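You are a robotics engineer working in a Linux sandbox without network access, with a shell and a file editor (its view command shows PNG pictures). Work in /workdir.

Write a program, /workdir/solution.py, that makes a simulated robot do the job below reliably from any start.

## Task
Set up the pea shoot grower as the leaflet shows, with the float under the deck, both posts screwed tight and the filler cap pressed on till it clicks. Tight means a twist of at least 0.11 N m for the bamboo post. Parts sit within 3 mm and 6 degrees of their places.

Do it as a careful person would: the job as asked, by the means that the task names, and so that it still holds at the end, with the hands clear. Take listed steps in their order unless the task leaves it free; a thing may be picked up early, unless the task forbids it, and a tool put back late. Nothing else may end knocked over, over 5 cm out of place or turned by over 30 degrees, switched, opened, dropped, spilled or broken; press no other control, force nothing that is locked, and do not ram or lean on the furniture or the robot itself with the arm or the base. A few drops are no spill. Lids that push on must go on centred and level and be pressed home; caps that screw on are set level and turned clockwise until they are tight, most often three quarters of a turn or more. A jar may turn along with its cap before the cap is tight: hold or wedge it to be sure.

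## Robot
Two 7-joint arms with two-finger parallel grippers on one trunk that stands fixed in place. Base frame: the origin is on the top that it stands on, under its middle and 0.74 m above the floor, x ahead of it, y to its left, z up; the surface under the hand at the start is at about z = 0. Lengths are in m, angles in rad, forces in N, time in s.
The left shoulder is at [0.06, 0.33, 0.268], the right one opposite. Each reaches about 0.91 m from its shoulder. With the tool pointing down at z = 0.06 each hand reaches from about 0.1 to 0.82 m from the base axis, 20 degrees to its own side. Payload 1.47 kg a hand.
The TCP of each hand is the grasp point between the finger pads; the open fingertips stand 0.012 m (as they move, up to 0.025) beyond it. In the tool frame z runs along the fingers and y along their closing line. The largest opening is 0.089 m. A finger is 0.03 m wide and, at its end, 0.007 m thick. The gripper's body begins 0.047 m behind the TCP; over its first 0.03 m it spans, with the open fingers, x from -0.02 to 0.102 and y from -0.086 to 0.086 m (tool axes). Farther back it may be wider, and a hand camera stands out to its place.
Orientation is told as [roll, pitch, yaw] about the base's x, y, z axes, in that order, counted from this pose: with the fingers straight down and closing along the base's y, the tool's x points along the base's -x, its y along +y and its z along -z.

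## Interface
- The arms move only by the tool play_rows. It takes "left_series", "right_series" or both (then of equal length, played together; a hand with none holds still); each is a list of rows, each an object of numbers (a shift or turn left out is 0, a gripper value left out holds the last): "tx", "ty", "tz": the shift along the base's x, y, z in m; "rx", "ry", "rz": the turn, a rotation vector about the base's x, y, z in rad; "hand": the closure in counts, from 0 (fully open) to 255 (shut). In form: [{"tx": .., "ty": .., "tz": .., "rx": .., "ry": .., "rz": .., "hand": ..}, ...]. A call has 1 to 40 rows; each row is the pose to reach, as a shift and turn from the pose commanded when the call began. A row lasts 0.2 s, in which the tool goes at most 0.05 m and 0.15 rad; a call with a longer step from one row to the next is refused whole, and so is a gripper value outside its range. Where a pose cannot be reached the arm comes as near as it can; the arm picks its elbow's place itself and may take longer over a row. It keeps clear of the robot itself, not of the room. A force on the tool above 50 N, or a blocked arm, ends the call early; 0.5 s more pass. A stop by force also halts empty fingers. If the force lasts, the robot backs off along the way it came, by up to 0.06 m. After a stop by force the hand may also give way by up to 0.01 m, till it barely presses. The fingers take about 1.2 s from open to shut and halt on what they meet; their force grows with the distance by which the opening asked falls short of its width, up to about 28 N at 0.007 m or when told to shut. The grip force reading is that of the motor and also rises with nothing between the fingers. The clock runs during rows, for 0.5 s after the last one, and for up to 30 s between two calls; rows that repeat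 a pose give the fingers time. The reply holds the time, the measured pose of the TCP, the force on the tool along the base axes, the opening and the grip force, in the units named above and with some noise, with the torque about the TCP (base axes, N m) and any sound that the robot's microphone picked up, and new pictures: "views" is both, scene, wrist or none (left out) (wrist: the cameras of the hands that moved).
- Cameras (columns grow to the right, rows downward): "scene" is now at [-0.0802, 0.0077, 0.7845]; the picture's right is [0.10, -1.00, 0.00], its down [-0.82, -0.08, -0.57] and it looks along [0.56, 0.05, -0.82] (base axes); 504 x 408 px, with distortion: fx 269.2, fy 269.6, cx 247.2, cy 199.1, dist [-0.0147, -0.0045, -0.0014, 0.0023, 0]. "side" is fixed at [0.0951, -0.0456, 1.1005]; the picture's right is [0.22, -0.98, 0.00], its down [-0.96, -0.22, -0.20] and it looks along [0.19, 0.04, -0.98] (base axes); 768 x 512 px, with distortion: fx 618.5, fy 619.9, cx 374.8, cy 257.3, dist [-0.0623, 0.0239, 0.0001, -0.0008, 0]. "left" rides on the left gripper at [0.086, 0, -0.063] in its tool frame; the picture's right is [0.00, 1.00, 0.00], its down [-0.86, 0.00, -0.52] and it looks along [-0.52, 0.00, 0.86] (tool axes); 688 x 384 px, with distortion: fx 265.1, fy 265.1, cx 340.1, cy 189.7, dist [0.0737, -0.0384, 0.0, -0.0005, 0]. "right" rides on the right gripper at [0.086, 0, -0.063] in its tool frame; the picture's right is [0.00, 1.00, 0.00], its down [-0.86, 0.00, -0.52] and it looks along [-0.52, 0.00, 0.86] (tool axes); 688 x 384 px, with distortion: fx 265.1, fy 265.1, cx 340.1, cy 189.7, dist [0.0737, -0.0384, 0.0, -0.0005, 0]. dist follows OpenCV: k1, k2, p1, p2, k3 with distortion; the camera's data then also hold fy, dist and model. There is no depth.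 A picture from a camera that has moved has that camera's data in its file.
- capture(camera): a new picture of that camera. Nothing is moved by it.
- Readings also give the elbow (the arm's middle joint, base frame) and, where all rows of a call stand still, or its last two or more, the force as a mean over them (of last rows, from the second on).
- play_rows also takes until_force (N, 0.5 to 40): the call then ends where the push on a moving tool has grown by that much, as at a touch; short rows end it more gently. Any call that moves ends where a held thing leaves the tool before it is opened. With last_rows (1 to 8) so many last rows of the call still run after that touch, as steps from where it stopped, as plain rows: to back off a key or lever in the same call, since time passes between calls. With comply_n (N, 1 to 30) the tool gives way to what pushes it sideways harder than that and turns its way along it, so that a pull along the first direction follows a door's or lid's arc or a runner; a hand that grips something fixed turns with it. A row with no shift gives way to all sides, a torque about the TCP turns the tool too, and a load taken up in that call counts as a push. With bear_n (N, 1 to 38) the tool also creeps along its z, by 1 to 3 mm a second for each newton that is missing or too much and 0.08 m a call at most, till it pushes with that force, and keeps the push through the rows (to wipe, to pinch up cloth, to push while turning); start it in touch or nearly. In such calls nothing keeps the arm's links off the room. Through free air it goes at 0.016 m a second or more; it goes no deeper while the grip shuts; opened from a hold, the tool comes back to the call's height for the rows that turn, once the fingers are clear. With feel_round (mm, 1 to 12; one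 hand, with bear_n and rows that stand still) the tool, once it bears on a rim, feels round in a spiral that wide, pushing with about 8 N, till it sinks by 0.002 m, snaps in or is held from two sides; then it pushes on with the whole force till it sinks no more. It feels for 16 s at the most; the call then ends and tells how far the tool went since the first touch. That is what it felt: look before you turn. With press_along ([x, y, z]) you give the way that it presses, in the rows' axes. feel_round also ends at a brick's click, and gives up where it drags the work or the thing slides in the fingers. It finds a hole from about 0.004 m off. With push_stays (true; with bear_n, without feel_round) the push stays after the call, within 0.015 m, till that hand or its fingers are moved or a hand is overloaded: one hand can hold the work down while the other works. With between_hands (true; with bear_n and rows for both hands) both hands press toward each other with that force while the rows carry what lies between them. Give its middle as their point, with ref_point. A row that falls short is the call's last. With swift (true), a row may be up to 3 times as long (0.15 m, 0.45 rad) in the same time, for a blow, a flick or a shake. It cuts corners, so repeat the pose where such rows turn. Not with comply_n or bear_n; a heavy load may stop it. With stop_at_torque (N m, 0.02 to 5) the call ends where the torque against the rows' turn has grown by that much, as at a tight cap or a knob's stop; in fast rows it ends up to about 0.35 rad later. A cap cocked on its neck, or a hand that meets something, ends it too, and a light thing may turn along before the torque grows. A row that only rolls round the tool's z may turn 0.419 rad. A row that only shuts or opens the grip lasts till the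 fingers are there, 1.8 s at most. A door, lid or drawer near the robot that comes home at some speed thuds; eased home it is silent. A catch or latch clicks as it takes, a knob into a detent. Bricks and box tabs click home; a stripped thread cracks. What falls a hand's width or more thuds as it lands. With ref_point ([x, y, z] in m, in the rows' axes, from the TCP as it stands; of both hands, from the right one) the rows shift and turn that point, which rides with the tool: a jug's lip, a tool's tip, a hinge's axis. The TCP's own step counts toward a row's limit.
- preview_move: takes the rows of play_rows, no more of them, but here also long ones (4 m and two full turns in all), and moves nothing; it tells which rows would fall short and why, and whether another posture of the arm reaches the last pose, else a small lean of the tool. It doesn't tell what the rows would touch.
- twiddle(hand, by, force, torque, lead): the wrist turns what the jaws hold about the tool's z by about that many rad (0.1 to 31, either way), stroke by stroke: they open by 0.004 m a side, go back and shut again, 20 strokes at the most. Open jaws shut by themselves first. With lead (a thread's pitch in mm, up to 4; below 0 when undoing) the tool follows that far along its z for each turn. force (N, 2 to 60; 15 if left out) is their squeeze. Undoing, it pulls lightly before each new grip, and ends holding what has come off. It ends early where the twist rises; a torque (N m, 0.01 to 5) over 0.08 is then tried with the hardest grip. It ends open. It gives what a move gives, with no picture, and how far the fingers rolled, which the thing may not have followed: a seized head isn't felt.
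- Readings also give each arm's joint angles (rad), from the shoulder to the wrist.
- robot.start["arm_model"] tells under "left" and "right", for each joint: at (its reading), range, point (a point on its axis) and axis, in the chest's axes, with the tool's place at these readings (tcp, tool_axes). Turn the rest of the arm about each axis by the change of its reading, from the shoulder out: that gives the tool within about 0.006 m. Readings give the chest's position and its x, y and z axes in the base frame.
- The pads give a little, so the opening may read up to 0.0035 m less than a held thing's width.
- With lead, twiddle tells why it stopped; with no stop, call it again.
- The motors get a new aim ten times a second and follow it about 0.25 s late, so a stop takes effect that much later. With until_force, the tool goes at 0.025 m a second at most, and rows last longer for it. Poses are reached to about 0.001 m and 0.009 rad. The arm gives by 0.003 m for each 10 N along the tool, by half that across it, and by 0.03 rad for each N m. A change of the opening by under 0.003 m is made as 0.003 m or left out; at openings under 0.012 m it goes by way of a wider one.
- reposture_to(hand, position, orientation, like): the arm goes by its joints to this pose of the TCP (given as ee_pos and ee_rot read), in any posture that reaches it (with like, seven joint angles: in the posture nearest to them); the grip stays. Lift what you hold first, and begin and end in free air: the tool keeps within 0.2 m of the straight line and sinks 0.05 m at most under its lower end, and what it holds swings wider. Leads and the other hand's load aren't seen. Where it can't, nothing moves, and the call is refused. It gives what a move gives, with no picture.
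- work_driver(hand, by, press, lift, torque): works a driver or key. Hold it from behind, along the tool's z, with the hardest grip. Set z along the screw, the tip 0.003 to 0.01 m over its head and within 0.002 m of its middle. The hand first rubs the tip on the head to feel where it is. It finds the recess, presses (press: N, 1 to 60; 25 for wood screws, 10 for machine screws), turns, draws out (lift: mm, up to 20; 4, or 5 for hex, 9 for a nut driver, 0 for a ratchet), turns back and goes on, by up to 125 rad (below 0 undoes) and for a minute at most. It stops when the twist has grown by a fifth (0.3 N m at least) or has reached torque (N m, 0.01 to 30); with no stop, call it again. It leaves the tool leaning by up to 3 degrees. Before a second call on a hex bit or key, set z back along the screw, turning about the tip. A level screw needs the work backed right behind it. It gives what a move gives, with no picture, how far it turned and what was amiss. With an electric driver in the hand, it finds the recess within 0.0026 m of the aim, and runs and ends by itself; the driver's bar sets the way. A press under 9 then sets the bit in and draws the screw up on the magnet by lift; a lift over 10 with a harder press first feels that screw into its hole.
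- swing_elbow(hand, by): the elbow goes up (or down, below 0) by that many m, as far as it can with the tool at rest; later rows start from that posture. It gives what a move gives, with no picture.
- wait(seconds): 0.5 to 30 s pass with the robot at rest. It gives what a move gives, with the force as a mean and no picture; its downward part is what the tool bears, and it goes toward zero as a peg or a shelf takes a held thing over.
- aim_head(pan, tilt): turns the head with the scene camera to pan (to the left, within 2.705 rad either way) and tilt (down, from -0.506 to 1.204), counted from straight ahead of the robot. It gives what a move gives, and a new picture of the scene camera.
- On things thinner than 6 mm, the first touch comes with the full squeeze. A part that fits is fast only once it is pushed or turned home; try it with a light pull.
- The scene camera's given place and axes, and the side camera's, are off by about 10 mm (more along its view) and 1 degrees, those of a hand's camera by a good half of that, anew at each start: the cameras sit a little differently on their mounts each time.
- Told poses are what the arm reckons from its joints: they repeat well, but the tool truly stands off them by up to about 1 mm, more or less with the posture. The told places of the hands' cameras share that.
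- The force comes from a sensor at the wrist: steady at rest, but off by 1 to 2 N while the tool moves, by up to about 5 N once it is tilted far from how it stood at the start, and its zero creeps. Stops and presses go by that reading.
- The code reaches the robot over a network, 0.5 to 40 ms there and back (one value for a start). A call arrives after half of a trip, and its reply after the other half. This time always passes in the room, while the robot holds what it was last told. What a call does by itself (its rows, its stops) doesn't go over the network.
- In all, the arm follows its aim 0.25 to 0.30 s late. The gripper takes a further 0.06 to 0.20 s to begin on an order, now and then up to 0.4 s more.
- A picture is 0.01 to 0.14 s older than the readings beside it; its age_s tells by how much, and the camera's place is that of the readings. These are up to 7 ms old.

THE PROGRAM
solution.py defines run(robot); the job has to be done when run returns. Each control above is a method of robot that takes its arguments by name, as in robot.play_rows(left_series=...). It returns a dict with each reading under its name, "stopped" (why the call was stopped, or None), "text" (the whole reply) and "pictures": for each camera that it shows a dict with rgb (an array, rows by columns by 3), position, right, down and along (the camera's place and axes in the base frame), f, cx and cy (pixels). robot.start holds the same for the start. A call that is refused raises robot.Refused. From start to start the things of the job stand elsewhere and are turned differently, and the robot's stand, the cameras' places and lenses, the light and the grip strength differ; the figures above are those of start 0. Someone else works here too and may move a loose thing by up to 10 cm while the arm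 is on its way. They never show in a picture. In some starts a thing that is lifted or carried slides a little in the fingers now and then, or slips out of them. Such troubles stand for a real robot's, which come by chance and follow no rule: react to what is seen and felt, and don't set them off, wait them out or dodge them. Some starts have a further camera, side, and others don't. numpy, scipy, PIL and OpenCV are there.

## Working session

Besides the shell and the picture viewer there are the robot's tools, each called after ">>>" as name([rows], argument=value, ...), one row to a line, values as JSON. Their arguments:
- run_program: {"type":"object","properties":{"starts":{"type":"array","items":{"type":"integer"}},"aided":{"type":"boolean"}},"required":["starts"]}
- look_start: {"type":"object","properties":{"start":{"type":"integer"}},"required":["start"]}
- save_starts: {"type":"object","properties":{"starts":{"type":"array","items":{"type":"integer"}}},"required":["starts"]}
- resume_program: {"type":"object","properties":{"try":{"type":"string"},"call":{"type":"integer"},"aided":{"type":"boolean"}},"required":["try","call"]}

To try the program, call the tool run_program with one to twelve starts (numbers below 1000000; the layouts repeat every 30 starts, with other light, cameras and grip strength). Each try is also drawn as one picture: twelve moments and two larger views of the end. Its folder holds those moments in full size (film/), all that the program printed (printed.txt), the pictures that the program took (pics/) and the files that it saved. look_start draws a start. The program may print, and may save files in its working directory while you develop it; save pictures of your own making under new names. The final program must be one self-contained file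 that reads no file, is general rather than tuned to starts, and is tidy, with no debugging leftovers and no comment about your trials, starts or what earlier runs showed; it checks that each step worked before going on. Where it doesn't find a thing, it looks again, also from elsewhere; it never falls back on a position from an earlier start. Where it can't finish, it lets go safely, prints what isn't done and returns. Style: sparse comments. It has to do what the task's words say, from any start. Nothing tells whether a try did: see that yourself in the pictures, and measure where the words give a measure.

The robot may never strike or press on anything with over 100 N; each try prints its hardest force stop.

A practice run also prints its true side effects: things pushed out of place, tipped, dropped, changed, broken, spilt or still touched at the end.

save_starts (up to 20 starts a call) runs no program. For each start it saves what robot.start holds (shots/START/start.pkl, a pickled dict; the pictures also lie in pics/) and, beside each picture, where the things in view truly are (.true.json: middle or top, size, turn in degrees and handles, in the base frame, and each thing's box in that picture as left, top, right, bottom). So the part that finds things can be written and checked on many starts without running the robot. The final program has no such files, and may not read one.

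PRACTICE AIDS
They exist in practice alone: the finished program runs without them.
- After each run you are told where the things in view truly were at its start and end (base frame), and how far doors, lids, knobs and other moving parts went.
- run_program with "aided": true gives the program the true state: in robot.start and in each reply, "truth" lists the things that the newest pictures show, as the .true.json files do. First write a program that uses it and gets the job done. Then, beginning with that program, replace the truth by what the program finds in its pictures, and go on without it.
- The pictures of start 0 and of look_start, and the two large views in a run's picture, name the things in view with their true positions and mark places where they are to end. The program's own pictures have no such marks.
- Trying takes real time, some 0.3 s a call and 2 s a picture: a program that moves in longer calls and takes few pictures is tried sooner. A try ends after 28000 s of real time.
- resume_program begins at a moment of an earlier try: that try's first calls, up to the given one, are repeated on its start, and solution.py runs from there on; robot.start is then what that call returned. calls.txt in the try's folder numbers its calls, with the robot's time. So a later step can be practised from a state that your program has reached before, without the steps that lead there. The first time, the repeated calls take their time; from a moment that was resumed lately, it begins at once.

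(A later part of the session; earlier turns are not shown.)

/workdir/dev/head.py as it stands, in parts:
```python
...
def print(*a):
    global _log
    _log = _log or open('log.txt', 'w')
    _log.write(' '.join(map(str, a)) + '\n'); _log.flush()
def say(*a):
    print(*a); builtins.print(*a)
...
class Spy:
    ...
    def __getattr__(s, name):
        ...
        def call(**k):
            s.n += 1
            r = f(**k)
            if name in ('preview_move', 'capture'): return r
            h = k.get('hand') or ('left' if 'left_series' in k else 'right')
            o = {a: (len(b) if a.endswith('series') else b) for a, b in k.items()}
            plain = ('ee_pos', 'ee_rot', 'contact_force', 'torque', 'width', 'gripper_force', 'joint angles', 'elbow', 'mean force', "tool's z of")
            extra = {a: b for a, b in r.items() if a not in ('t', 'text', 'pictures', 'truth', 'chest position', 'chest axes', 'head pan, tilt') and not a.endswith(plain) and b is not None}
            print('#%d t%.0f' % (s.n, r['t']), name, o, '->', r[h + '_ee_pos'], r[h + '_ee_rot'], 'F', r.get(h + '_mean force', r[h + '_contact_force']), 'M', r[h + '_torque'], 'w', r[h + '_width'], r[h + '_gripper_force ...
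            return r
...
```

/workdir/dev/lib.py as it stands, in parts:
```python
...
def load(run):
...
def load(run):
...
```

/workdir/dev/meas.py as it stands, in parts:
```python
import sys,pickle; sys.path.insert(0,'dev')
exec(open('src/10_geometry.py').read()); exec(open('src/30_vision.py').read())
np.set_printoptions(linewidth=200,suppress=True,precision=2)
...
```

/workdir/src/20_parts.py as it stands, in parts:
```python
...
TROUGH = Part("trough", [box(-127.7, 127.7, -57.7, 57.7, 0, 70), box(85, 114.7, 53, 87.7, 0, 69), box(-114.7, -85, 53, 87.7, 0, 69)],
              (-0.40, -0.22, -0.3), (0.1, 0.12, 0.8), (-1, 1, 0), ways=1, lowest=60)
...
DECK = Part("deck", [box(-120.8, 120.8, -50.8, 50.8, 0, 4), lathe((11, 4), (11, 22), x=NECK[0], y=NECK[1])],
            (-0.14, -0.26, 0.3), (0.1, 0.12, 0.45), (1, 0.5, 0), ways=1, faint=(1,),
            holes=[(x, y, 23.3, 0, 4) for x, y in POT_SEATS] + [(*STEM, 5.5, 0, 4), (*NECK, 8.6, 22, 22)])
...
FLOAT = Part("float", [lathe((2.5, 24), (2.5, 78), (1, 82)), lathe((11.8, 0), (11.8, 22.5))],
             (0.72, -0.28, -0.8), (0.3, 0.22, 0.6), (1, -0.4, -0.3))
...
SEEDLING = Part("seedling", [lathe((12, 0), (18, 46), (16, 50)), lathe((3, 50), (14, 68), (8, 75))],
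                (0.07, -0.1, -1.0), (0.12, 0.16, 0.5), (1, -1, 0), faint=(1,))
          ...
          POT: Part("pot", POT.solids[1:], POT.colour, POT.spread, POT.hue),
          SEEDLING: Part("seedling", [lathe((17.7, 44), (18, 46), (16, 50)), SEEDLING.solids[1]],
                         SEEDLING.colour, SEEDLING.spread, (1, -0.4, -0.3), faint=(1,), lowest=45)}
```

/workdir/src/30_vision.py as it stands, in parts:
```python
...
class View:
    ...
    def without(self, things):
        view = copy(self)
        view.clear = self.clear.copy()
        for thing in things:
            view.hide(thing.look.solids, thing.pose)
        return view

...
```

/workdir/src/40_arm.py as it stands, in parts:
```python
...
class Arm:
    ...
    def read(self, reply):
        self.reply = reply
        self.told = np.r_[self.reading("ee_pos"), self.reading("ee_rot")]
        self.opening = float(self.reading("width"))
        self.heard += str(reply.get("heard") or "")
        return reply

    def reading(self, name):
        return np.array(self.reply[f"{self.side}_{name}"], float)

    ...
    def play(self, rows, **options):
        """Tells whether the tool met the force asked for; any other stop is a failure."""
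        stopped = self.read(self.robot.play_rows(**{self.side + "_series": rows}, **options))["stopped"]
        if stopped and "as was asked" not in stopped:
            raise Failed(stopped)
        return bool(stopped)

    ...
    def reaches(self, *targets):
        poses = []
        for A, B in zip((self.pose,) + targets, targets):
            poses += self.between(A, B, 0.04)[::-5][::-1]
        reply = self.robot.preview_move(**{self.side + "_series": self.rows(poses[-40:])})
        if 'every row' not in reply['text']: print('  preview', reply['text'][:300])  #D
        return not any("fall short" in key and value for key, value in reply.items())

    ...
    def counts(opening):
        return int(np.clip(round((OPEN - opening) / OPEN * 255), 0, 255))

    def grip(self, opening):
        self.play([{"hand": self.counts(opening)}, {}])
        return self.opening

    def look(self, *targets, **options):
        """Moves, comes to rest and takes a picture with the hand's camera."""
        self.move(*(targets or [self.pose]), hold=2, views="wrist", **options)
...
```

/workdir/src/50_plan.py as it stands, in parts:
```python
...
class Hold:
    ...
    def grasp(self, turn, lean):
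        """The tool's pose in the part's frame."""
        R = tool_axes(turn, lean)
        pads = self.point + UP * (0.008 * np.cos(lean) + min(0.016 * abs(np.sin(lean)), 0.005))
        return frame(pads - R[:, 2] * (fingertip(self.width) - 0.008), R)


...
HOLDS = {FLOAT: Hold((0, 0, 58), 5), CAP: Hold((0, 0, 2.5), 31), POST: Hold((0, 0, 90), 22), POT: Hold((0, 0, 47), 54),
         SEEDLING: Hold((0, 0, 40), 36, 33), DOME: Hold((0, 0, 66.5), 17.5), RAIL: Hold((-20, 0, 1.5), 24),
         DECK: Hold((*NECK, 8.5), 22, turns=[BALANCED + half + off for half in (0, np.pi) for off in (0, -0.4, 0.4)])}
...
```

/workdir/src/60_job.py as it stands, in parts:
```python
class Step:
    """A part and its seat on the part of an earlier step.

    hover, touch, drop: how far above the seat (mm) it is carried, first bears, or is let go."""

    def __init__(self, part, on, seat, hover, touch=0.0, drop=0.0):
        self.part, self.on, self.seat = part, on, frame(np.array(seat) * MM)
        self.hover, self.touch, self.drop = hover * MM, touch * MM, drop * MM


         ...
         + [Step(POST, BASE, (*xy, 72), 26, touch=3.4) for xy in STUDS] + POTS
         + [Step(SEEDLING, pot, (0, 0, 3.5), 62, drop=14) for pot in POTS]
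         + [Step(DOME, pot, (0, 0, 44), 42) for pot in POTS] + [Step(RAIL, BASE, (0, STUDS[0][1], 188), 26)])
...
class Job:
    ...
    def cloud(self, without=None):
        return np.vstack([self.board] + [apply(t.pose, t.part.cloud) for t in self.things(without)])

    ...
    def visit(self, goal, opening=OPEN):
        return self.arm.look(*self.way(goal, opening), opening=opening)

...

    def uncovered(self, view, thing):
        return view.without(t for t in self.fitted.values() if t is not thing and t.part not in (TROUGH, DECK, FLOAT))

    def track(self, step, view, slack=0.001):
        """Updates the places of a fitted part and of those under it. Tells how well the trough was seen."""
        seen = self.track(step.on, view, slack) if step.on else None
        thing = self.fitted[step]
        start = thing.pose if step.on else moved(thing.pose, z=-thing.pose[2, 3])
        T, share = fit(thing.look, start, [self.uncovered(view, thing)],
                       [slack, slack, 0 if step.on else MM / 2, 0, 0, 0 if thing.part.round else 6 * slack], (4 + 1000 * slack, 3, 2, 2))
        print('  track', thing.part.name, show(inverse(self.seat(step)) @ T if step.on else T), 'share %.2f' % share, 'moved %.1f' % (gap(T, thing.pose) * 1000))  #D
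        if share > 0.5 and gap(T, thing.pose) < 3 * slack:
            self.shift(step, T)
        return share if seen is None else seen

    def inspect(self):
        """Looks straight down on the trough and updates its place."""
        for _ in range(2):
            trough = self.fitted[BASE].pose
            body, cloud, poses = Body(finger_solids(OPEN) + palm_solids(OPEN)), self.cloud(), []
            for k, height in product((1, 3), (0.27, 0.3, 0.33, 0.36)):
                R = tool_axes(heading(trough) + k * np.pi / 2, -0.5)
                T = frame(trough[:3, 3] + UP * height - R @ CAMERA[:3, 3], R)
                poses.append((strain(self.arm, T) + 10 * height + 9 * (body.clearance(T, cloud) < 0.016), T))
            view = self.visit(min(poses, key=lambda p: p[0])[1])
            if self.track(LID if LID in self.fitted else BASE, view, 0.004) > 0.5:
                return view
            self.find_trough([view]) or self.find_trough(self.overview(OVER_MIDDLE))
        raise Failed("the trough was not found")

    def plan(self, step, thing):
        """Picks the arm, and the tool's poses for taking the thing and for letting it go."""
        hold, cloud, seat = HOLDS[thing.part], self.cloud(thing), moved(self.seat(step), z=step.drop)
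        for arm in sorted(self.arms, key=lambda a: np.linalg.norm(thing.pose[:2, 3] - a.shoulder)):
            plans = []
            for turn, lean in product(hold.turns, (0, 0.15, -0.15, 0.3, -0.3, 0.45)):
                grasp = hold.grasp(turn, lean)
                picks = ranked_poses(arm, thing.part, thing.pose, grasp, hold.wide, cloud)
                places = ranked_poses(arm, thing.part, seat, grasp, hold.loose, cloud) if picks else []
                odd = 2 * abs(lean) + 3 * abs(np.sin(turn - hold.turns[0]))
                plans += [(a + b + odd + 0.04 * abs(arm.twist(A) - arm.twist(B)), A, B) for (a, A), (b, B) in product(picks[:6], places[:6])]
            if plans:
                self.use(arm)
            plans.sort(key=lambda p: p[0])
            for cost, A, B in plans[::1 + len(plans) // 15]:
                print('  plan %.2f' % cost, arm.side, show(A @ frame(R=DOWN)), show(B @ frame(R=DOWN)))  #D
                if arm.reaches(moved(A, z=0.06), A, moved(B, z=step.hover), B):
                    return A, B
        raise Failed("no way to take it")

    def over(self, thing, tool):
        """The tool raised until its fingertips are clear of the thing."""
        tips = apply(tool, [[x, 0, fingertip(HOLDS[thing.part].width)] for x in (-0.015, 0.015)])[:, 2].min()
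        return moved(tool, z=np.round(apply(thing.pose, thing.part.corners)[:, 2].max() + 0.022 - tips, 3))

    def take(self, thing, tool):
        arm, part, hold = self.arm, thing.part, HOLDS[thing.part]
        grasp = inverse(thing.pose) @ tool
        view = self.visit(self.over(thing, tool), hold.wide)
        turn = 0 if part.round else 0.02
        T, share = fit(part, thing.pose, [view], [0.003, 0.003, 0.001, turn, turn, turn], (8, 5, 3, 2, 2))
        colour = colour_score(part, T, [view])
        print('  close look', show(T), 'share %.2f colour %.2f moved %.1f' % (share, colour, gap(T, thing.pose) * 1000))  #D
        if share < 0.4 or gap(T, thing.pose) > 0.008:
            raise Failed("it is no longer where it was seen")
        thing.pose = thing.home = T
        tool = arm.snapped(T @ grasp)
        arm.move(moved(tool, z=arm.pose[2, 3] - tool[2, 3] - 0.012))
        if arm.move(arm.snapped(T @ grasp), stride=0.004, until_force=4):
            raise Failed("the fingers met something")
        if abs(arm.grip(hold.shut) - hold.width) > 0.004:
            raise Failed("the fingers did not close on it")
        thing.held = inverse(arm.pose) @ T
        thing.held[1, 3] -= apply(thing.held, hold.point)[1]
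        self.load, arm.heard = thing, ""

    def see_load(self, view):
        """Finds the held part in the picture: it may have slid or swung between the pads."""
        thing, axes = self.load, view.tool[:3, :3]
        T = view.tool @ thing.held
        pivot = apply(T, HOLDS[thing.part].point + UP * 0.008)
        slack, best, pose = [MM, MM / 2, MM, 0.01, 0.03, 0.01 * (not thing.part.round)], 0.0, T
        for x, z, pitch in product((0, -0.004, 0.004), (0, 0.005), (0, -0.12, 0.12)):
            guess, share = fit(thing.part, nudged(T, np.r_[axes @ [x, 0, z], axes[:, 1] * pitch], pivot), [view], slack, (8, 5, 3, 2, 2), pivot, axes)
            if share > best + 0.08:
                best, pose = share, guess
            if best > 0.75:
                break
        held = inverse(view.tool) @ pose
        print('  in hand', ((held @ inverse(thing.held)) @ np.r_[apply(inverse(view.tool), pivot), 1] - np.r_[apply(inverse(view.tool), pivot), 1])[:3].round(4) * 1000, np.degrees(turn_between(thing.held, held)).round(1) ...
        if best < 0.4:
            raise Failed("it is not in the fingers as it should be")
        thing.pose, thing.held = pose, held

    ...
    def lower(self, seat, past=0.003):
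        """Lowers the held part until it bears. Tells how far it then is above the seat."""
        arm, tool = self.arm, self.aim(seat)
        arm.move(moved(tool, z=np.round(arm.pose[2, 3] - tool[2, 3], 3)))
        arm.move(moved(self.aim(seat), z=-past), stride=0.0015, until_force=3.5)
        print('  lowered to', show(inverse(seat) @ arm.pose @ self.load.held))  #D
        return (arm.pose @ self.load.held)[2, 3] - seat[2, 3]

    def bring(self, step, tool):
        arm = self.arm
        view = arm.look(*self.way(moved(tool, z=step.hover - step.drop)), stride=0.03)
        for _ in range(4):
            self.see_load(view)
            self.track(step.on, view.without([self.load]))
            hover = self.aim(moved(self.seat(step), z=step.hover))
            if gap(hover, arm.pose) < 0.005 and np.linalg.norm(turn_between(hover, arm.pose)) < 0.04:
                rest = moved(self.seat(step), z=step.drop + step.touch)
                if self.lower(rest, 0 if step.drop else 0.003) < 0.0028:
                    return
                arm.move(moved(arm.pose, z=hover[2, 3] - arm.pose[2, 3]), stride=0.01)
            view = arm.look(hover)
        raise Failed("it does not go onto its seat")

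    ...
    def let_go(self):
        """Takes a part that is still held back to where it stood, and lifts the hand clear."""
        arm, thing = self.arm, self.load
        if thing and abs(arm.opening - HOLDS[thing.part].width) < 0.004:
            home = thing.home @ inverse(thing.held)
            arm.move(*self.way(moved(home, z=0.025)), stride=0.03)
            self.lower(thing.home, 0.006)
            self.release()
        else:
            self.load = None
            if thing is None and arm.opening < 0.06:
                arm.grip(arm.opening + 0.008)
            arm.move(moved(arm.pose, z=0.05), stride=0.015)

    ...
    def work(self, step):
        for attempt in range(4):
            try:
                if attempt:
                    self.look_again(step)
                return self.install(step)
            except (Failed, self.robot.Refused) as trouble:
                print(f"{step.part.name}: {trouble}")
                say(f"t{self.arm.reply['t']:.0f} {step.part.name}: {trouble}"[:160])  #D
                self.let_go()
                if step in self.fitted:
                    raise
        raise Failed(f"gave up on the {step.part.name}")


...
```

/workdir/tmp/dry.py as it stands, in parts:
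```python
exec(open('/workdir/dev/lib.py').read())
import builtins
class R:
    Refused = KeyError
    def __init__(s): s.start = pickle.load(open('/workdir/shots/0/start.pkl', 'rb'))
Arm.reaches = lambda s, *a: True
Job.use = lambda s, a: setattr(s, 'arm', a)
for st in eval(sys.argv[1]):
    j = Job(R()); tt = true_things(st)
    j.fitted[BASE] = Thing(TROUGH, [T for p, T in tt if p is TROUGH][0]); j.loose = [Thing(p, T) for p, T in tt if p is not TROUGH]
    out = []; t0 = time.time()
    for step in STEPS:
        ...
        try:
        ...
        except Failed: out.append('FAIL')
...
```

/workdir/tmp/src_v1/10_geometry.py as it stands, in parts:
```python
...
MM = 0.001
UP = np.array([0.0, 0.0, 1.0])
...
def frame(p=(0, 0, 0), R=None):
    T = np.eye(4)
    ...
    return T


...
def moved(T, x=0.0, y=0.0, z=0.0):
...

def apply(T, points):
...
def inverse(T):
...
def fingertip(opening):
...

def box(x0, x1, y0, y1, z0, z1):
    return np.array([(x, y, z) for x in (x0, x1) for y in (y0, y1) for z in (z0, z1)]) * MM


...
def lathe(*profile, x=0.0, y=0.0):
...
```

View /workdir/tmp/a.png

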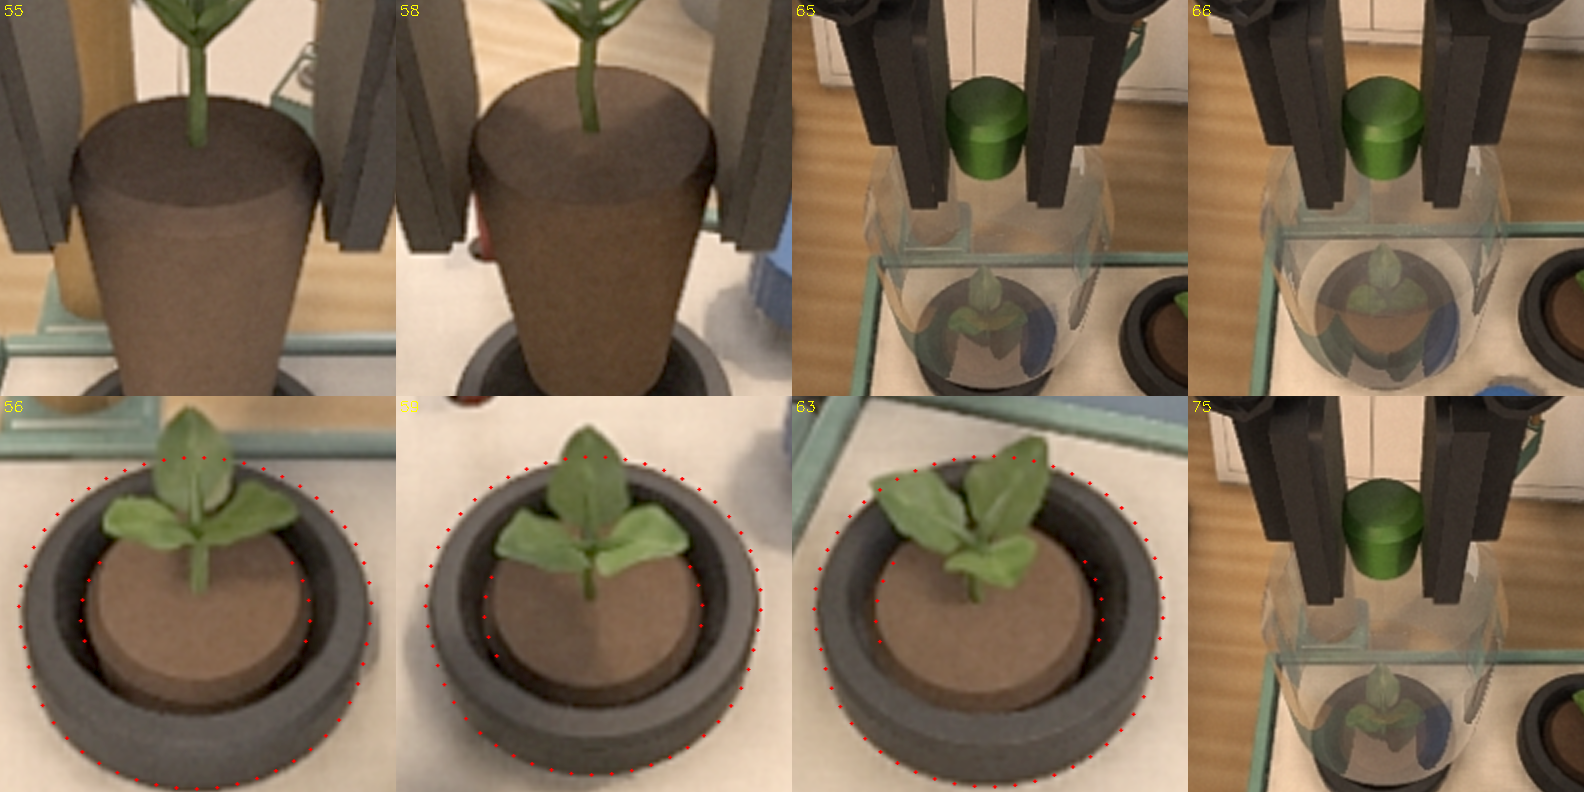

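```bash
cd /workdir && python3 - <<'E'
p='src/50_plan.py'; s=open(p).read()
s=s.replace('''        pads = self.point + UP * (0.008 * np.cos(lean) + min(0.016 * abs(np.sin(lean)), 0.005))
        return frame(pads - R[:, 2] * (fingertip(self.width) - 0.008), R)
''','''        pads = self.point + UP * (0.008 * np.cos(lean) + (0 if self.shut else self.dip(lean)))
        return frame(pads - R[:, 2] * (fingertip(self.width) - 0.008), R)

    @staticmethod
    def dip(lean):
        """How much lower the fingertips' corners reach when the tool leans."""
        return min(0.016 * abs(np.sin(lean)), 0.005)
''')
open(p,'w').write(s)
p='src/60_job.py'; s=open(p).read()
s=s.replace('''        hold, cloud, seat = HOLDS[thing.part], self.cloud(thing), moved(self.seat(step), z=step.drop)
''','''        hold, cloud = HOLDS[thing.part], self.cloud(thing)
''')
s=s.replace('''                grasp = hold.grasp(turn, lean)
                picks =''','''                grasp = hold.grasp(turn, lean)
                seat = moved(self.seat(step), z=step.fall(grasp))
                picks =''')
s=s.replace('''    hover, touch, drop: how far above the seat (mm) it is carried, first bears, or is let go."""

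    def __init__(self, part, on, seat, hover, touch=0.0, drop=0.0):
        self.part, self.on, self.seat = part, on, frame(np.array(seat) * MM)
        self.hover, self.touch, self.drop = hover * MM, touch * MM, drop * MM
''','''    Heights above the seat (mm): hover, at which it is carried there; touch, at which it first bears;
    rim, which the fingertips cannot pass."""

    def __init__(self, part, on, seat, hover, touch=0.0, rim=-np.inf):
        self.part, self.on, self.seat = part, on, frame(np.array(seat) * MM)
        self.hover, self.touch, self.rim = hover * MM, touch * MM, rim * MM

    def fall(self, grasp):
        """How far above the seat the part has to be let go."""
        return max(self.rim - tips(grasp, HOLDS[self.part].width), 0.0)
''')
s=s.replace("62, drop=14)","62, rim=54)")
s=s.replace('''        tips = apply(tool, [[x, 0, fingertip(HOLDS[thing.part].width)] for x in (-0.015, 0.015)])[:, 2].min()
        return moved(tool, z=np.round(apply(thing.pose, thing.part.corners)[:, 2].max() + 0.022 - tips, 3))
''','''        top = apply(thing.pose, thing.part.corners)[:, 2].max()
        return moved(tool, z=np.round(top + 0.022 - tips(tool, HOLDS[thing.part].width), 3))
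''')
s=s.replace("moved(tool, z=step.hover - step.drop)","moved(tool, z=step.hover - step.fall(inverse(self.load.held)))")
s=s.replace('''                rest = moved(self.seat(step), z=step.drop + step.touch)
                if self.lower(rest, 0 if step.drop else 0.003) < 0.0028:
''','''                fall = step.fall(inverse(self.load.held))
                if self.lower(moved(self.seat(step), z=fall + step.touch), 0 if fall else 0.003) < 0.0028:
''')
s=s.replace('''        for x, z, pitch in product((0, -0.004, 0.004), (0, 0.005), (0, -0.12, 0.12)):''','''        for x, z, pitch in product((0,), (0, 0.005), (0,) if thing.part.round else (0, -0.08, 0.08)):''')
s=s.replace('''    def uncovered(self, view, thing):
        return view.without(t for t in self.fitted.values() if t is not thing and t.part not in (TROUGH, DECK, FLOAT))
''','''    def uncovered(self, view, step):
        """The view without the fitted parts that may cover this one."""
        return view.without(t for s, t in self.fitted.items() if s not in (step, step.on) and t.part not in (TROUGH, DECK, FLOAT))
''')
s=s.replace("self.uncovered(view, thing)","self.uncovered(view, step)")
s=s.replace('''            view = self.visit(min(poses, key=lambda p: p[0])[1])
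''','''            poses = [T for _, T in sorted(poses, key=lambda p: p[0])]
            view = self.visit(next((T for T in poses if self.arm.reaches(T)), poses[0]))
''')
s=s.replace('''        if thing and abs(arm.opening - HOLDS[thing.part].width) < 0.004:
''','''        if thing and arm.holds(HOLDS[thing.part]):
''')
s=s.replace('''        if abs(arm.grip(hold.shut) - hold.width) > 0.004:
''','''        arm.grip(hold.shut)
        if not arm.holds(hold):
''')
s=s.replace('''                print(f"{step.part.name}: {trouble}")
                say(f"t{self.arm.reply['t']:.0f} {step.part.name}: {trouble}"[:160])  #D
''','''                print(f"{step.part.name}: {trouble}")
                builtins.print(f"t{self.arm.reply['t']:.0f} {step.part.name}: {trouble}"[:70])  #D
''')
open(p,'w').write(s)
p='src/40_arm.py'; s=open(p).read()
s=s.replace('''        self.play([{"hand": self.counts(opening)}, {}])
        return self.opening
''','''        self.play([{"hand": self.counts(opening)}, {}])

    def holds(self, hold):
        return abs(self.opening - hold.width) < 0.004 and self.reading("gripper_force") > 0.7
''')
open(p,'w').write(s)
p='src/10_geometry.py'; s=open(p).read()
s=s.replace('''def box(x0''','''def tips(tool, opening):
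    """The height of the fingertips' lowest corner."""
    return apply(tool, [[x, 0, fingertip(opening)] for x in (-0.015, 0.015)])[:, 2].min()


def box(x0''')
open(p,'w').write(s)
p='src/20_parts.py'; s=open(p).read()
s=s.replace("[lathe((17.7, 44), (18, 46), (16, 50)), SEEDLING.solids[1]]","[lathe((17.5, 46), (16, 50)), lathe((2, 50), (12, 68), (6, 75))]").replace("(1, -0.4, -0.3), faint=(1,), lowest=45)","(1, -0.2, -0.2), faint=(1,))")
open(p,'w').write(s)
E
cat >> dev/head.py <<'E'
def tilted(text): return text
E
sed -i '$ d' dev/head.py
sed -i "s/if name in ('preview_move', 'capture'): return r/if name in ('preview_move', 'capture'): return r/" dev/head.py
grep -h "out of reach" runs/015*/log.txt | sed 's/.*out of reach/OOR/' | cut -c1-260; grep -h preview runs/015*/log.txt | cut -c1-200 | head; python3 tmp/dry.py "[0,7]"; python3 dev/build.py
```

```text
OOR, approached as far as the arm can': "row 18 (row 18: the arm would meet the robot's body; short by 0.008 m and 0.052 rad)"}
OOR, approached as far as the arm can': "row 18 (row 18: the arm would meet the robot's body; short by 0.008 m and 0.052 rad)"}
OOR, approached as far as the arm can': "row 15 (row 15: the arm would meet the robot's body; short by 0.014 m and 0.087 rad)"}
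OOR, approached as far as the arm can': "row 6 (row 6: the arm would meet the robot's body; short by 0.014 m and 0.105 rad)"}
0 l-0.15 l-0.15 l+0.00 l-0.15(0.38) l+0.00(0.53) r-0.30 r+0.00 r-0.30 r-0.30 r-0.15 r-0.30 r+0.00 r+0.00 r+0.00 l+0.00 2s
7 l-0.15 l+0.15 l+0.00 l-0.30(0.38) l-0.30(0.54) r-0.30 r-0.15 r-0.45 r-0.30 r-0.30 r-0.30 r+0.00 r+0.00 r+0.00 l+0.00 2s
```

>>> run_program(starts=[33,34,35,36,37,38,49,57], aided=true)

```text
start 33: the program ran to its end; ended at 913 s after 326 calls; force stops 0; side effects: none; picture: runs/016_start33/film.png
truly, at the start (base frame, m): grower trough middle [0.331, 0.015, 0.043], turned -10.0 degrees; water float middle [0.233, 0.286, 0.045], turned -93.0 degrees; pot deck middle [0.435, 0.31, 0.031], turned -93.0 degrees; plant pot middle [0.352, -0.216, 0.032], turned -98.0 degrees; seedling middle [0.248, -0.202, 0.041], turned -98.0 degrees; seedling dome middle [0.456, -0.229, 0.043], turned -98.0 degrees; plant pot middle [0.341, -0.3, 0.032], turned -98.0 degrees; seedling middle [0.237, -0.286, 0.041], turned -98.0 degrees; seedling dome middle [0.445, -0.314, 0.043], turned -98.0 degrees; plant pot middle [0.33, -0.384, 0.032], turned -98.0 degrees; seedling middle [0.225, -0.37, 0.041], turned -98.0 degrees; seedling dome middle [0.434, -0.398, 0.043], turned -98.0 degrees; bamboo rail middle [0.33, 0.316, 0.018], turned -93.0 degrees; filler cap middle [0.229, 0.226, 0.012], turned -93.0 degrees; bamboo post middle [0.24, 0.416, 0.07], turned -93.0 degrees; bamboo post middle [0.237, 0.351, 0.07], turned -93.0 degrees
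truly, at the end (base frame, m): grower trough middle [0.331, 0.017, 0.043], turned -11.0 degrees; water float middle [0.36, -0.037, 0.049], turned -59.0 degrees; pot deck middle [0.329, 0.002, 0.075], turned -11.0 degrees; plant pot middle [0.408, 0.002, 0.053], turned 177.0 degrees; seedling middle [0.257, 0.031, 0.066], turned -123.0 degrees; seedling dome middle [0.256, 0.031, 0.108], turned -109.0 degrees; plant pot middle [0.256, 0.03, 0.053], turned -78.0 degrees; seedling middle [0.332, 0.017, 0.066], turned -48.0 degrees; seedling dome middle [0.333, 0.015, 0.108], turned -48.0 degrees; plant pot middle [0.332, 0.015, 0.053], turned -33.0 degrees; seedling middle [0.409, 0.001, 0.066], turned -125.0 degrees; seedling dome middle [0.408, 0.002, 0.108], turned -138.0 degrees; bamboo rail middle [0.342, 0.074, 0.193], turned 170.0 degrees; filler cap middle [0.285, -0.022, 0.084], turned -131.0 degrees; bamboo post middle [0.44, 0.055, 0.138], turned -156.0 degrees; bamboo post middle [0.243, 0.092, 0.138], turned -146.0 degrees
t137 deck: it does not go onto its seat
t210 filler cap: it did not click
t255 filler cap: it did not click
t301 filler cap: it did not click
t621 pot: it was not found
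t856 rail: it does not go onto its seat
real 1180 cpu 34

start 34: the program ran to its end; ended at 770 s after 256 calls; force stops 0; side effects: none; picture: runs/016_start34/film.png
truly, at the start (base frame, m): grower trough middle [0.346, 0.034, 0.043], turned -94.0 degrees; water float middle [0.251, 0.307, 0.045], turned -87.0 degrees; pot deck middle [0.449, 0.353, 0.031], turned -87.0 degrees; plant pot middle [0.345, -0.196, 0.032], turned -92.0 degrees; seedling middle [0.24, -0.192, 0.041], turned -92.0 degrees; seedling dome middle [0.45, -0.2, 0.043], turned -92.0 degrees; plant pot middle [0.347, -0.289, 0.032], turned 125.0 degrees; seedling middle [0.237, -0.277, 0.041], turned -92.0 degrees; seedling dome middle [0.447, -0.285, 0.043], turned -92.0 degrees; plant pot middle [0.338, -0.366, 0.032], turned -92.0 degrees; seedling middle [0.233, -0.362, 0.041], turned -92.0 degrees; seedling dome middle [0.443, -0.37, 0.043], turned -92.0 degrees; bamboo rail middle [0.344, 0.347, 0.018], turned -87.0 degrees; filler cap middle [0.254, 0.247, 0.012], turned -87.0 degrees; bamboo post middle [0.244, 0.437, 0.07], turned -87.0 degrees; bamboo post middle [0.247, 0.372, 0.07], turned -87.0 degrees
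truly, at the end (base frame, m): grower trough middle [0.347, 0.035, 0.043], turned -94.0 degrees; water float middle [0.298, -0.001, 0.049], turned -135.0 degrees; pot deck middle [0.333, 0.035, 0.075], turned -94.0 degrees; plant pot middle [0.352, 0.11, 0.053], turned -52.0 degrees; seedling middle [0.352, 0.109, 0.066], turned -39.0 degrees; seedling dome middle [0.352, 0.111, 0.108], turned 29.0 degrees; plant pot middle [0.347, 0.033, 0.053], turned 162.0 degrees; seedling middle [0.347, 0.034, 0.066], turned -68.0 degrees; seedling dome middle [0.348, 0.034, 0.108], turned -52.0 degrees; plant pot middle [0.342, -0.044, 0.053], turned -21.0 degrees; seedling middle [0.342, -0.043, 0.066], turned 49.0 degrees; seedling dome middle [0.343, -0.045, 0.108], turned 9.0 degrees; bamboo rail middle [0.405, 0.031, 0.193], turned -94.0 degrees; filler cap middle [0.304, 0.075, 0.084], turned -107.0 degrees; bamboo post middle [0.398, -0.069, 0.138], turned -158.0 degrees; bamboo post middle [0.41, 0.131, 0.138], turned -128.0 degrees
t134 deck: it does not go onto its seat
t635 dome: it does not go onto its seat
real 1011 cpu 26

start 35: the program ran to its end; ended at 217 s after 87 calls; force stops 0; side effects: none; picture: runs/016_start35/film.png
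truly, at the start (base frame, m): grower trough middle [0.359, 0.023, 0.043], turned -47.0 degrees; water float middle [0.252, 0.309, 0.045], turned -90.0 degrees; pot deck middle [0.452, 0.345, 0.031], turned -90.0 degrees; plant pot middle [0.349, -0.21, 0.032], turned -98.0 degrees; seedling middle [0.245, -0.196, 0.041], turned -98.0 degrees; seedling dome middle [0.453, -0.224, 0.043], turned -98.0 degrees; plant pot middle [0.321, -0.289, 0.032], turned -109.0 degrees; seedling middle [0.234, -0.28, 0.041], turned -98.0 degrees; seedling dome middle [0.442, -0.308, 0.043], turned -98.0 degrees; plant pot middle [0.326, -0.378, 0.032], turned -98.0 degrees; seedling middle [0.222, -0.364, 0.041], turned -98.0 degrees; seedling dome middle [0.43, -0.393, 0.043], turned -98.0 degrees; bamboo rail middle [0.347, 0.344, 0.018], turned -90.0 degrees; filler cap middle [0.252, 0.249, 0.012], turned -90.0 degrees; bamboo post middle [0.252, 0.439, 0.07], turned -90.0 degrees; bamboo post middle [0.252, 0.374, 0.07], turned -90.0 degrees
truly, at the end (base frame, m): grower trough middle [0.359, 0.023, 0.043], turned -47.0 degrees; water float middle [0.351, -0.038, 0.049], turned -91.0 degrees; pot deck middle [0.349, 0.013, 0.075], turned -47.0 degrees; plant pot middle [0.349, -0.21, 0.032], turned -98.0 degrees; seedling middle [0.245, -0.196, 0.041], turned -98.0 degrees; seedling dome middle [0.453, -0.224, 0.043], turned -98.0 degrees; plant pot middle [0.321, -0.289, 0.032], turned -109.0 degrees; seedling middle [0.234, -0.28, 0.041], turned -98.0 degrees; seedling dome middle [0.442, -0.308, 0.043], turned -98.0 degrees; plant pot middle [0.326, -0.378, 0.032], turned -98.0 degrees; seedling middle [0.222, -0.364, 0.041], turned -98.0 degrees; seedling dome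 middle [0.43, -0.393, 0.043], turned -98.0 degrees; bamboo rail middle [0.345, 0.34, 0.018], turned -89.0 degrees; filler cap middle [0.252, 0.243, 0.012], turned -89.0 degrees; bamboo post middle [0.249, 0.433, 0.07], turned -89.0 degrees; bamboo post middle [0.25, 0.368, 0.07], turned -89.0 degrees
t139 filler cap: the fingers met something
t163 filler cap: the fingers met something
t186 filler cap: the fingers met something
t210 filler cap: the fingers met something
Stopped: gave up on the filler cap. Not done: 13
real 261 cpu 20

start 36: the program ran to its end; ended at 319 s after 145 calls; force stops 0; side effects: none; picture: runs/016_start36/film.png
truly, at the start (base frame, m): grower trough middle [0.321, 0.017, 0.043], turned -21.0 degrees; water float middle [0.232, 0.338, 0.045], turned -98.0 degrees; pot deck middle [0.435, 0.345, 0.031], turned -98.0 degrees; plant pot middle [0.35, -0.187, 0.032], turned -87.0 degrees; seedling middle [0.245, -0.192, 0.041], turned -87.0 degrees; seedling dome middle [0.455, -0.182, 0.043], turned -87.0 degrees; plant pot middle [0.355, -0.272, 0.032], turned -87.0 degrees; seedling middle [0.25, -0.277, 0.041], turned -87.0 degrees; seedling dome middle [0.459, -0.267, 0.043], turned -87.0 degrees; plant pot middle [0.359, -0.357, 0.032], turned -87.0 degrees; seedling middle [0.254, -0.362, 0.041], turned -87.0 degrees; seedling dome middle [0.464, -0.351, 0.043], turned -87.0 degrees; bamboo rail middle [0.331, 0.359, 0.018], turned -98.0 degrees; filler cap middle [0.224, 0.278, 0.012], turned -98.0 degrees; bamboo post middle [0.25, 0.466, 0.07], turned -98.0 degrees; bamboo post middle [0.241, 0.402, 0.07], turned -98.0 degrees
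truly, at the end (base frame, m): grower trough middle [0.321, 0.017, 0.043], turned -21.0 degrees; water float middle [0.234, 0.333, 0.045], turned -101.0 degrees; pot deck middle [0.435, 0.345, 0.031], turned -98.0 degrees; plant pot middle [0.35, -0.187, 0.032], turned -87.0 degrees; seedling middle [0.245, -0.192, 0.041], turned -87.0 degrees; seedling dome middle [0.455, -0.182, 0.043], turned -87.0 degrees; plant pot middle [0.355, -0.272, 0.032], turned -87.0 degrees; seedling middle [0.25, -0.277, 0.041], turned -87.0 degrees; seedling dome middle [0.459, -0.267, 0.043], turned -87.0 degrees; plant pot middle [0.359, -0.357, 0.032], turned -87.0 degrees; seedling middle [0.254, -0.362, 0.041], turned -87.0 degrees; seedling dome middle [0.464, -0.351, 0.043], turned -87.0 degrees; bamboo rail middle [0.331, 0.359, 0.018], turned -98.0 degrees; filler cap middle [0.224, 0.278, 0.012], turned -98.0 degrees; bamboo post middle [0.25, 0.466, 0.07], turned -98.0 degrees; bamboo post middle [0.241, 0.402, 0.07], turned -98.0 degrees
t108 float: it does not go onto its seat
t173 float: it does not go onto its seat
t237 float: it does not go onto its seat
t302 float: it does not go onto its seat
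Stopped: gave up on the float. Not done: 15
real 407 cpu 25

start 37: the program ran to its end; ended at 722 s after 233 calls; force stops 0; side effects: none; picture: runs/016_start37/film.png
truly, at the start (base frame, m): grower trough middle [0.307, -0.093, 0.043], turned -22.0 degrees; water float middle [0.196, 0.232, 0.045], turned -93.0 degrees; pot deck middle [0.398, 0.256, 0.031], turned -93.0 degrees; plant pot middle [0.298, -0.294, 0.032], turned -93.0 degrees; seedling middle [0.193, -0.289, 0.041], turned -93.0 degrees; seedling dome middle [0.403, -0.3, 0.043], turned -93.0 degrees; plant pot middle [0.254, -0.367, 0.032], turned 80.0 degrees; seedling middle [0.188, -0.374, 0.041], turned -93.0 degrees; seedling dome middle [0.398, -0.385, 0.043], turned -93.0 degrees; plant pot middle [0.289, -0.464, 0.032], turned -93.0 degrees; seedling middle [0.184, -0.458, 0.041], turned -93.0 degrees; seedling dome middle [0.394, -0.47, 0.043], turned -93.0 degrees; bamboo rail middle [0.293, 0.262, 0.018], turned -93.0 degrees; filler cap middle [0.193, 0.172, 0.012], turned -93.0 degrees; bamboo post middle [0.203, 0.362, 0.07], turned -93.0 degrees; bamboo post middle [0.2, 0.297, 0.07], turned -93.0 degrees
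truly, at the end (base frame, m): grower trough middle [0.307, -0.091, 0.043], turned -22.0 degrees; water float middle [0.326, -0.15, 0.049], turned -71.0 degrees; pot deck middle [0.302, -0.106, 0.075], turned -22.0 degrees; plant pot middle [0.236, -0.063, 0.053], turned -55.0 degrees; seedling middle [0.236, -0.063, 0.066], turned -117.0 degrees; seedling dome middle [0.236, -0.062, 0.108], turned -129.0 degrees; plant pot middle [0.308, -0.092, 0.053], turned 132.0 degrees; seedling middle [0.31, -0.091, 0.066], turned -26.0 degrees; seedling dome middle [0.309, -0.092, 0.108], turned -40.0 degrees; plant pot middle [0.379, -0.122, 0.053], turned -43.0 degrees; seedling middle [0.38, -0.12, 0.066], turned -87.0 degrees; seedling dome middle [0.379, -0.122, 0.108], turned -131.0 degrees; bamboo rail middle [0.329, -0.039, 0.193], turned 158.0 degrees; filler cap middle [0.255, -0.12, 0.084], turned -113.0 degrees; bamboo post middle [0.422, -0.076, 0.138], turned -152.0 degrees; bamboo post middle [0.236, -0.001, 0.138], turned -143.0 degrees
t116 deck: it is not in the fingers as it should be
t477 pot: it is not in the fingers as it should be
real 933 cpu 23

start 38: the program ran to its end; ended at 575 s after 180 calls; force stops 0; side effects: grow plug broken; picture: runs/016_start38/film.png
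truly, at the start (base frame, m): grower trough middle [0.289, 0.079, 0.043], turned 147.0 degrees; water float middle [0.199, 0.344, 0.045], turned -89.0 degrees; pot deck middle [0.398, 0.381, 0.031], turned -90.0 degrees; plant pot middle [0.295, -0.135, 0.032], turned -89.0 degrees; seedling middle [0.19, -0.137, 0.041], turned -89.0 degrees; seedling dome middle [0.4, -0.134, 0.043], turned -89.0 degrees; plant pot middle [0.297, -0.22, 0.032], turned -89.0 degrees; seedling middle [0.192, -0.222, 0.041], turned -89.0 degrees; seedling dome middle [0.402, -0.219, 0.043], turned -89.0 degrees; plant pot middle [0.298, -0.305, 0.032], turned -89.0 degrees; seedling middle [0.193, -0.307, 0.041], turned -89.0 degrees; seedling dome middle [0.403, -0.304, 0.043], turned -89.0 degrees; bamboo rail middle [0.294, 0.38, 0.018], turned -89.0 degrees; filler cap middle [0.199, 0.284, 0.012], turned -89.0 degrees; bamboo post middle [0.198, 0.474, 0.07], turned -89.0 degrees; bamboo post middle [0.198, 0.409, 0.07], turned -89.0 degrees
truly, at the end (base frame, m): grower trough middle [0.289, 0.08, 0.043], turned 146.0 degrees; water float middle [0.284, 0.14, 0.049], turned -93.0 degrees; pot deck middle [0.298, 0.093, 0.075], turned 146.0 degrees; plant pot middle [0.225, 0.125, 0.053], turned 11.0 degrees; seedling middle [0.211, -0.175, 0.02], turned -145.0 degrees; seedling dome middle [0.4, -0.134, 0.043], turned -89.0 degrees; plant pot middle [0.354, 0.036, 0.053], turned -76.0 degrees; seedling middle [0.354, 0.037, 0.066], turned -69.0 degrees; seedling dome middle [0.402, -0.219, 0.043], turned -89.0 degrees; plant pot middle [0.29, 0.082, 0.053], turned -33.0 degrees; seedling middle [0.29, 0.082, 0.066], turned -33.0 degrees; seedling dome middle [0.403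, -0.304, 0.043], turned -89.0 degrees; bamboo rail middle [0.293, 0.38, 0.018], turned -89.0 degrees; filler cap middle [0.347, 0.096, 0.084], turned -128.0 degrees; bamboo post middle [0.174, 0.088, 0.138], turned 151.0 degrees; bamboo post middle [0.34, -0.023, 0.138], turned -166.0 degrees
t418 pot: it was not found
t470 seedling: stopped in row 7 (right hand): the held thing left the 
t534 seedling: it was not found
t545 seedling: it was not found
t558 seedling: it was not found
t570 seedling: it was not found
Stopped: gave up on the seedling. Not done: 5
real 728 cpu 22

start 49: the program ran to its end; ended at 643 s after 206 calls; force stops 0; side effects: none; picture: runs/016_start49/film.png
truly, at the start (base frame, m): grower trough middle [0.307, 0.172, 0.043], turned -3.0 degrees; water float middle [0.199, 0.412, 0.045], turned -93.0 degrees; pot deck middle [0.4, 0.435, 0.031], turned -93.0 degrees; plant pot middle [0.292, -0.096, 0.032], turned -86.0 degrees; seedling middle [0.188, -0.102, 0.041], turned -86.0 degrees; seedling dome middle [0.397, -0.089, 0.043], turned -86.0 degrees; plant pot middle [0.322, -0.165, 0.032], turned 84.0 degrees; seedling middle [0.193, -0.187, 0.041], turned -86.0 degrees; seedling dome middle [0.402, -0.174, 0.043], turned -86.0 degrees; plant pot middle [0.303, -0.266, 0.032], turned -86.0 degrees; seedling middle [0.198, -0.272, 0.041], turned -86.0 degrees; seedling dome middle [0.408, -0.259, 0.043], turned -86.0 degrees; bamboo rail middle [0.296, 0.441, 0.018], turned -93.0 degrees; filler cap middle [0.195, 0.352, 0.012], turned -93.0 degrees; bamboo post middle [0.206, 0.542, 0.07], turned -93.0 degrees; bamboo post middle [0.203, 0.477, 0.07], turned -93.0 degrees
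truly, at the end (base frame, m): grower trough middle [0.307, 0.173, 0.043], turned -3.0 degrees; water float middle [0.345, 0.124, 0.049], turned -66.0 degrees; pot deck middle [0.307, 0.158, 0.075], turned -3.0 degrees; plant pot middle [0.387, 0.169, 0.053], turned 179.0 degrees; seedling middle [0.229, 0.176, 0.066], turned -131.0 degrees; seedling dome middle [0.23, 0.178, 0.108], turned -134.0 degrees; plant pot middle [0.229, 0.177, 0.053], turned 111.0 degrees; seedling middle [0.308, 0.173, 0.066], turned -58.0 degrees; seedling dome middle [0.307, 0.172, 0.108], turned -44.0 degrees; plant pot middle [0.308, 0.172, 0.053], turned -45.0 degrees; seedling middle [0.388, 0.168, 0.066], turned -136.0 degrees; seedling dome middle [0.387, 0.17, 0.108], turned -134.0 degrees; bamboo rail middle [0.309, 0.23, 0.193], turned 178.0 degrees; filler cap middle [0.266, 0.129, 0.084], turned -141.0 degrees; bamboo post middle [0.41, 0.225, 0.138], turned -164.0 degrees; bamboo post middle [0.21, 0.234, 0.138], turned -166.0 degrees
t420 pot: it was not found
real 823 cpu 21

start 57: the program ran to its end; ended at 289 s after 129 calls; force stops 0; side effects: none; picture: runs/016_start57/film.png
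truly, at the start (base frame, m): grower trough middle [0.325, 0.116, 0.043], turned 13.0 degrees; water float middle [0.236, 0.374, 0.045], turned -91.0 degrees; pot deck middle [0.436, 0.406, 0.031], turned -91.0 degrees; plant pot middle [0.337, -0.141, 0.032], turned -89.0 degrees; seedling middle [0.232, -0.144, 0.041], turned -89.0 degrees; seedling dome middle [0.442, -0.139, 0.043], turned -89.0 degrees; plant pot middle [0.339, -0.226, 0.032], turned -89.0 degrees; seedling middle [0.234, -0.229, 0.041], turned -89.0 degrees; seedling dome middle [0.444, -0.224, 0.043], turned -89.0 degrees; plant pot middle [0.341, -0.311, 0.032], turned -89.0 degrees; seedling middle [0.236, -0.314, 0.041], turned -89.0 degrees; seedling dome middle [0.446, -0.309, 0.043], turned -89.0 degrees; bamboo rail middle [0.314, 0.426, 0.016], turned -110.0 degrees; filler cap middle [0.235, 0.314, 0.012], turned -91.0 degrees; bamboo post middle [0.238, 0.504, 0.07], turned -91.0 degrees; bamboo post middle [0.237, 0.439, 0.07], turned -91.0 degrees
truly, at the end (base frame, m): grower trough middle [0.325, 0.116, 0.043], turned 13.0 degrees; water float middle [0.374, 0.079, 0.049], turned -34.0 degrees; pot deck middle [0.329, 0.103, 0.075], turned 13.0 degrees; plant pot middle [0.337, -0.141, 0.032], turned -89.0 degrees; seedling middle [0.232, -0.144, 0.041], turned -89.0 degrees; seedling dome middle [0.442, -0.139, 0.043], turned -89.0 degrees; plant pot middle [0.339, -0.226, 0.032], turned -89.0 degrees; seedling middle [0.234, -0.229, 0.041], turned -89.0 degrees; seedling dome middle [0.444, -0.224, 0.043], turned -89.0 degrees; plant pot middle [0.341, -0.311, 0.032], turned -89.0 degrees; seedling middle [0.236, -0.314, 0.041], turned -89.0 degrees; seedling dome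 middle [0.446, -0.309, 0.043], turned -89.0 degrees; bamboo rail middle [0.314, 0.426, 0.016], turned -110.0 degrees; filler cap middle [0.232, 0.314, 0.012], turned -102.0 degrees; bamboo post middle [0.238, 0.504, 0.07], turned -91.0 degrees; bamboo post middle [0.237, 0.439, 0.07], turned -91.0 degrees
t136 filler cap: it did not click
t182 filler cap: it did not click
t227 filler cap: it did not click
t272 filler cap: it did not click
Stopped: gave up on the filler cap. Not done: 13
real 413 cpu 19
```

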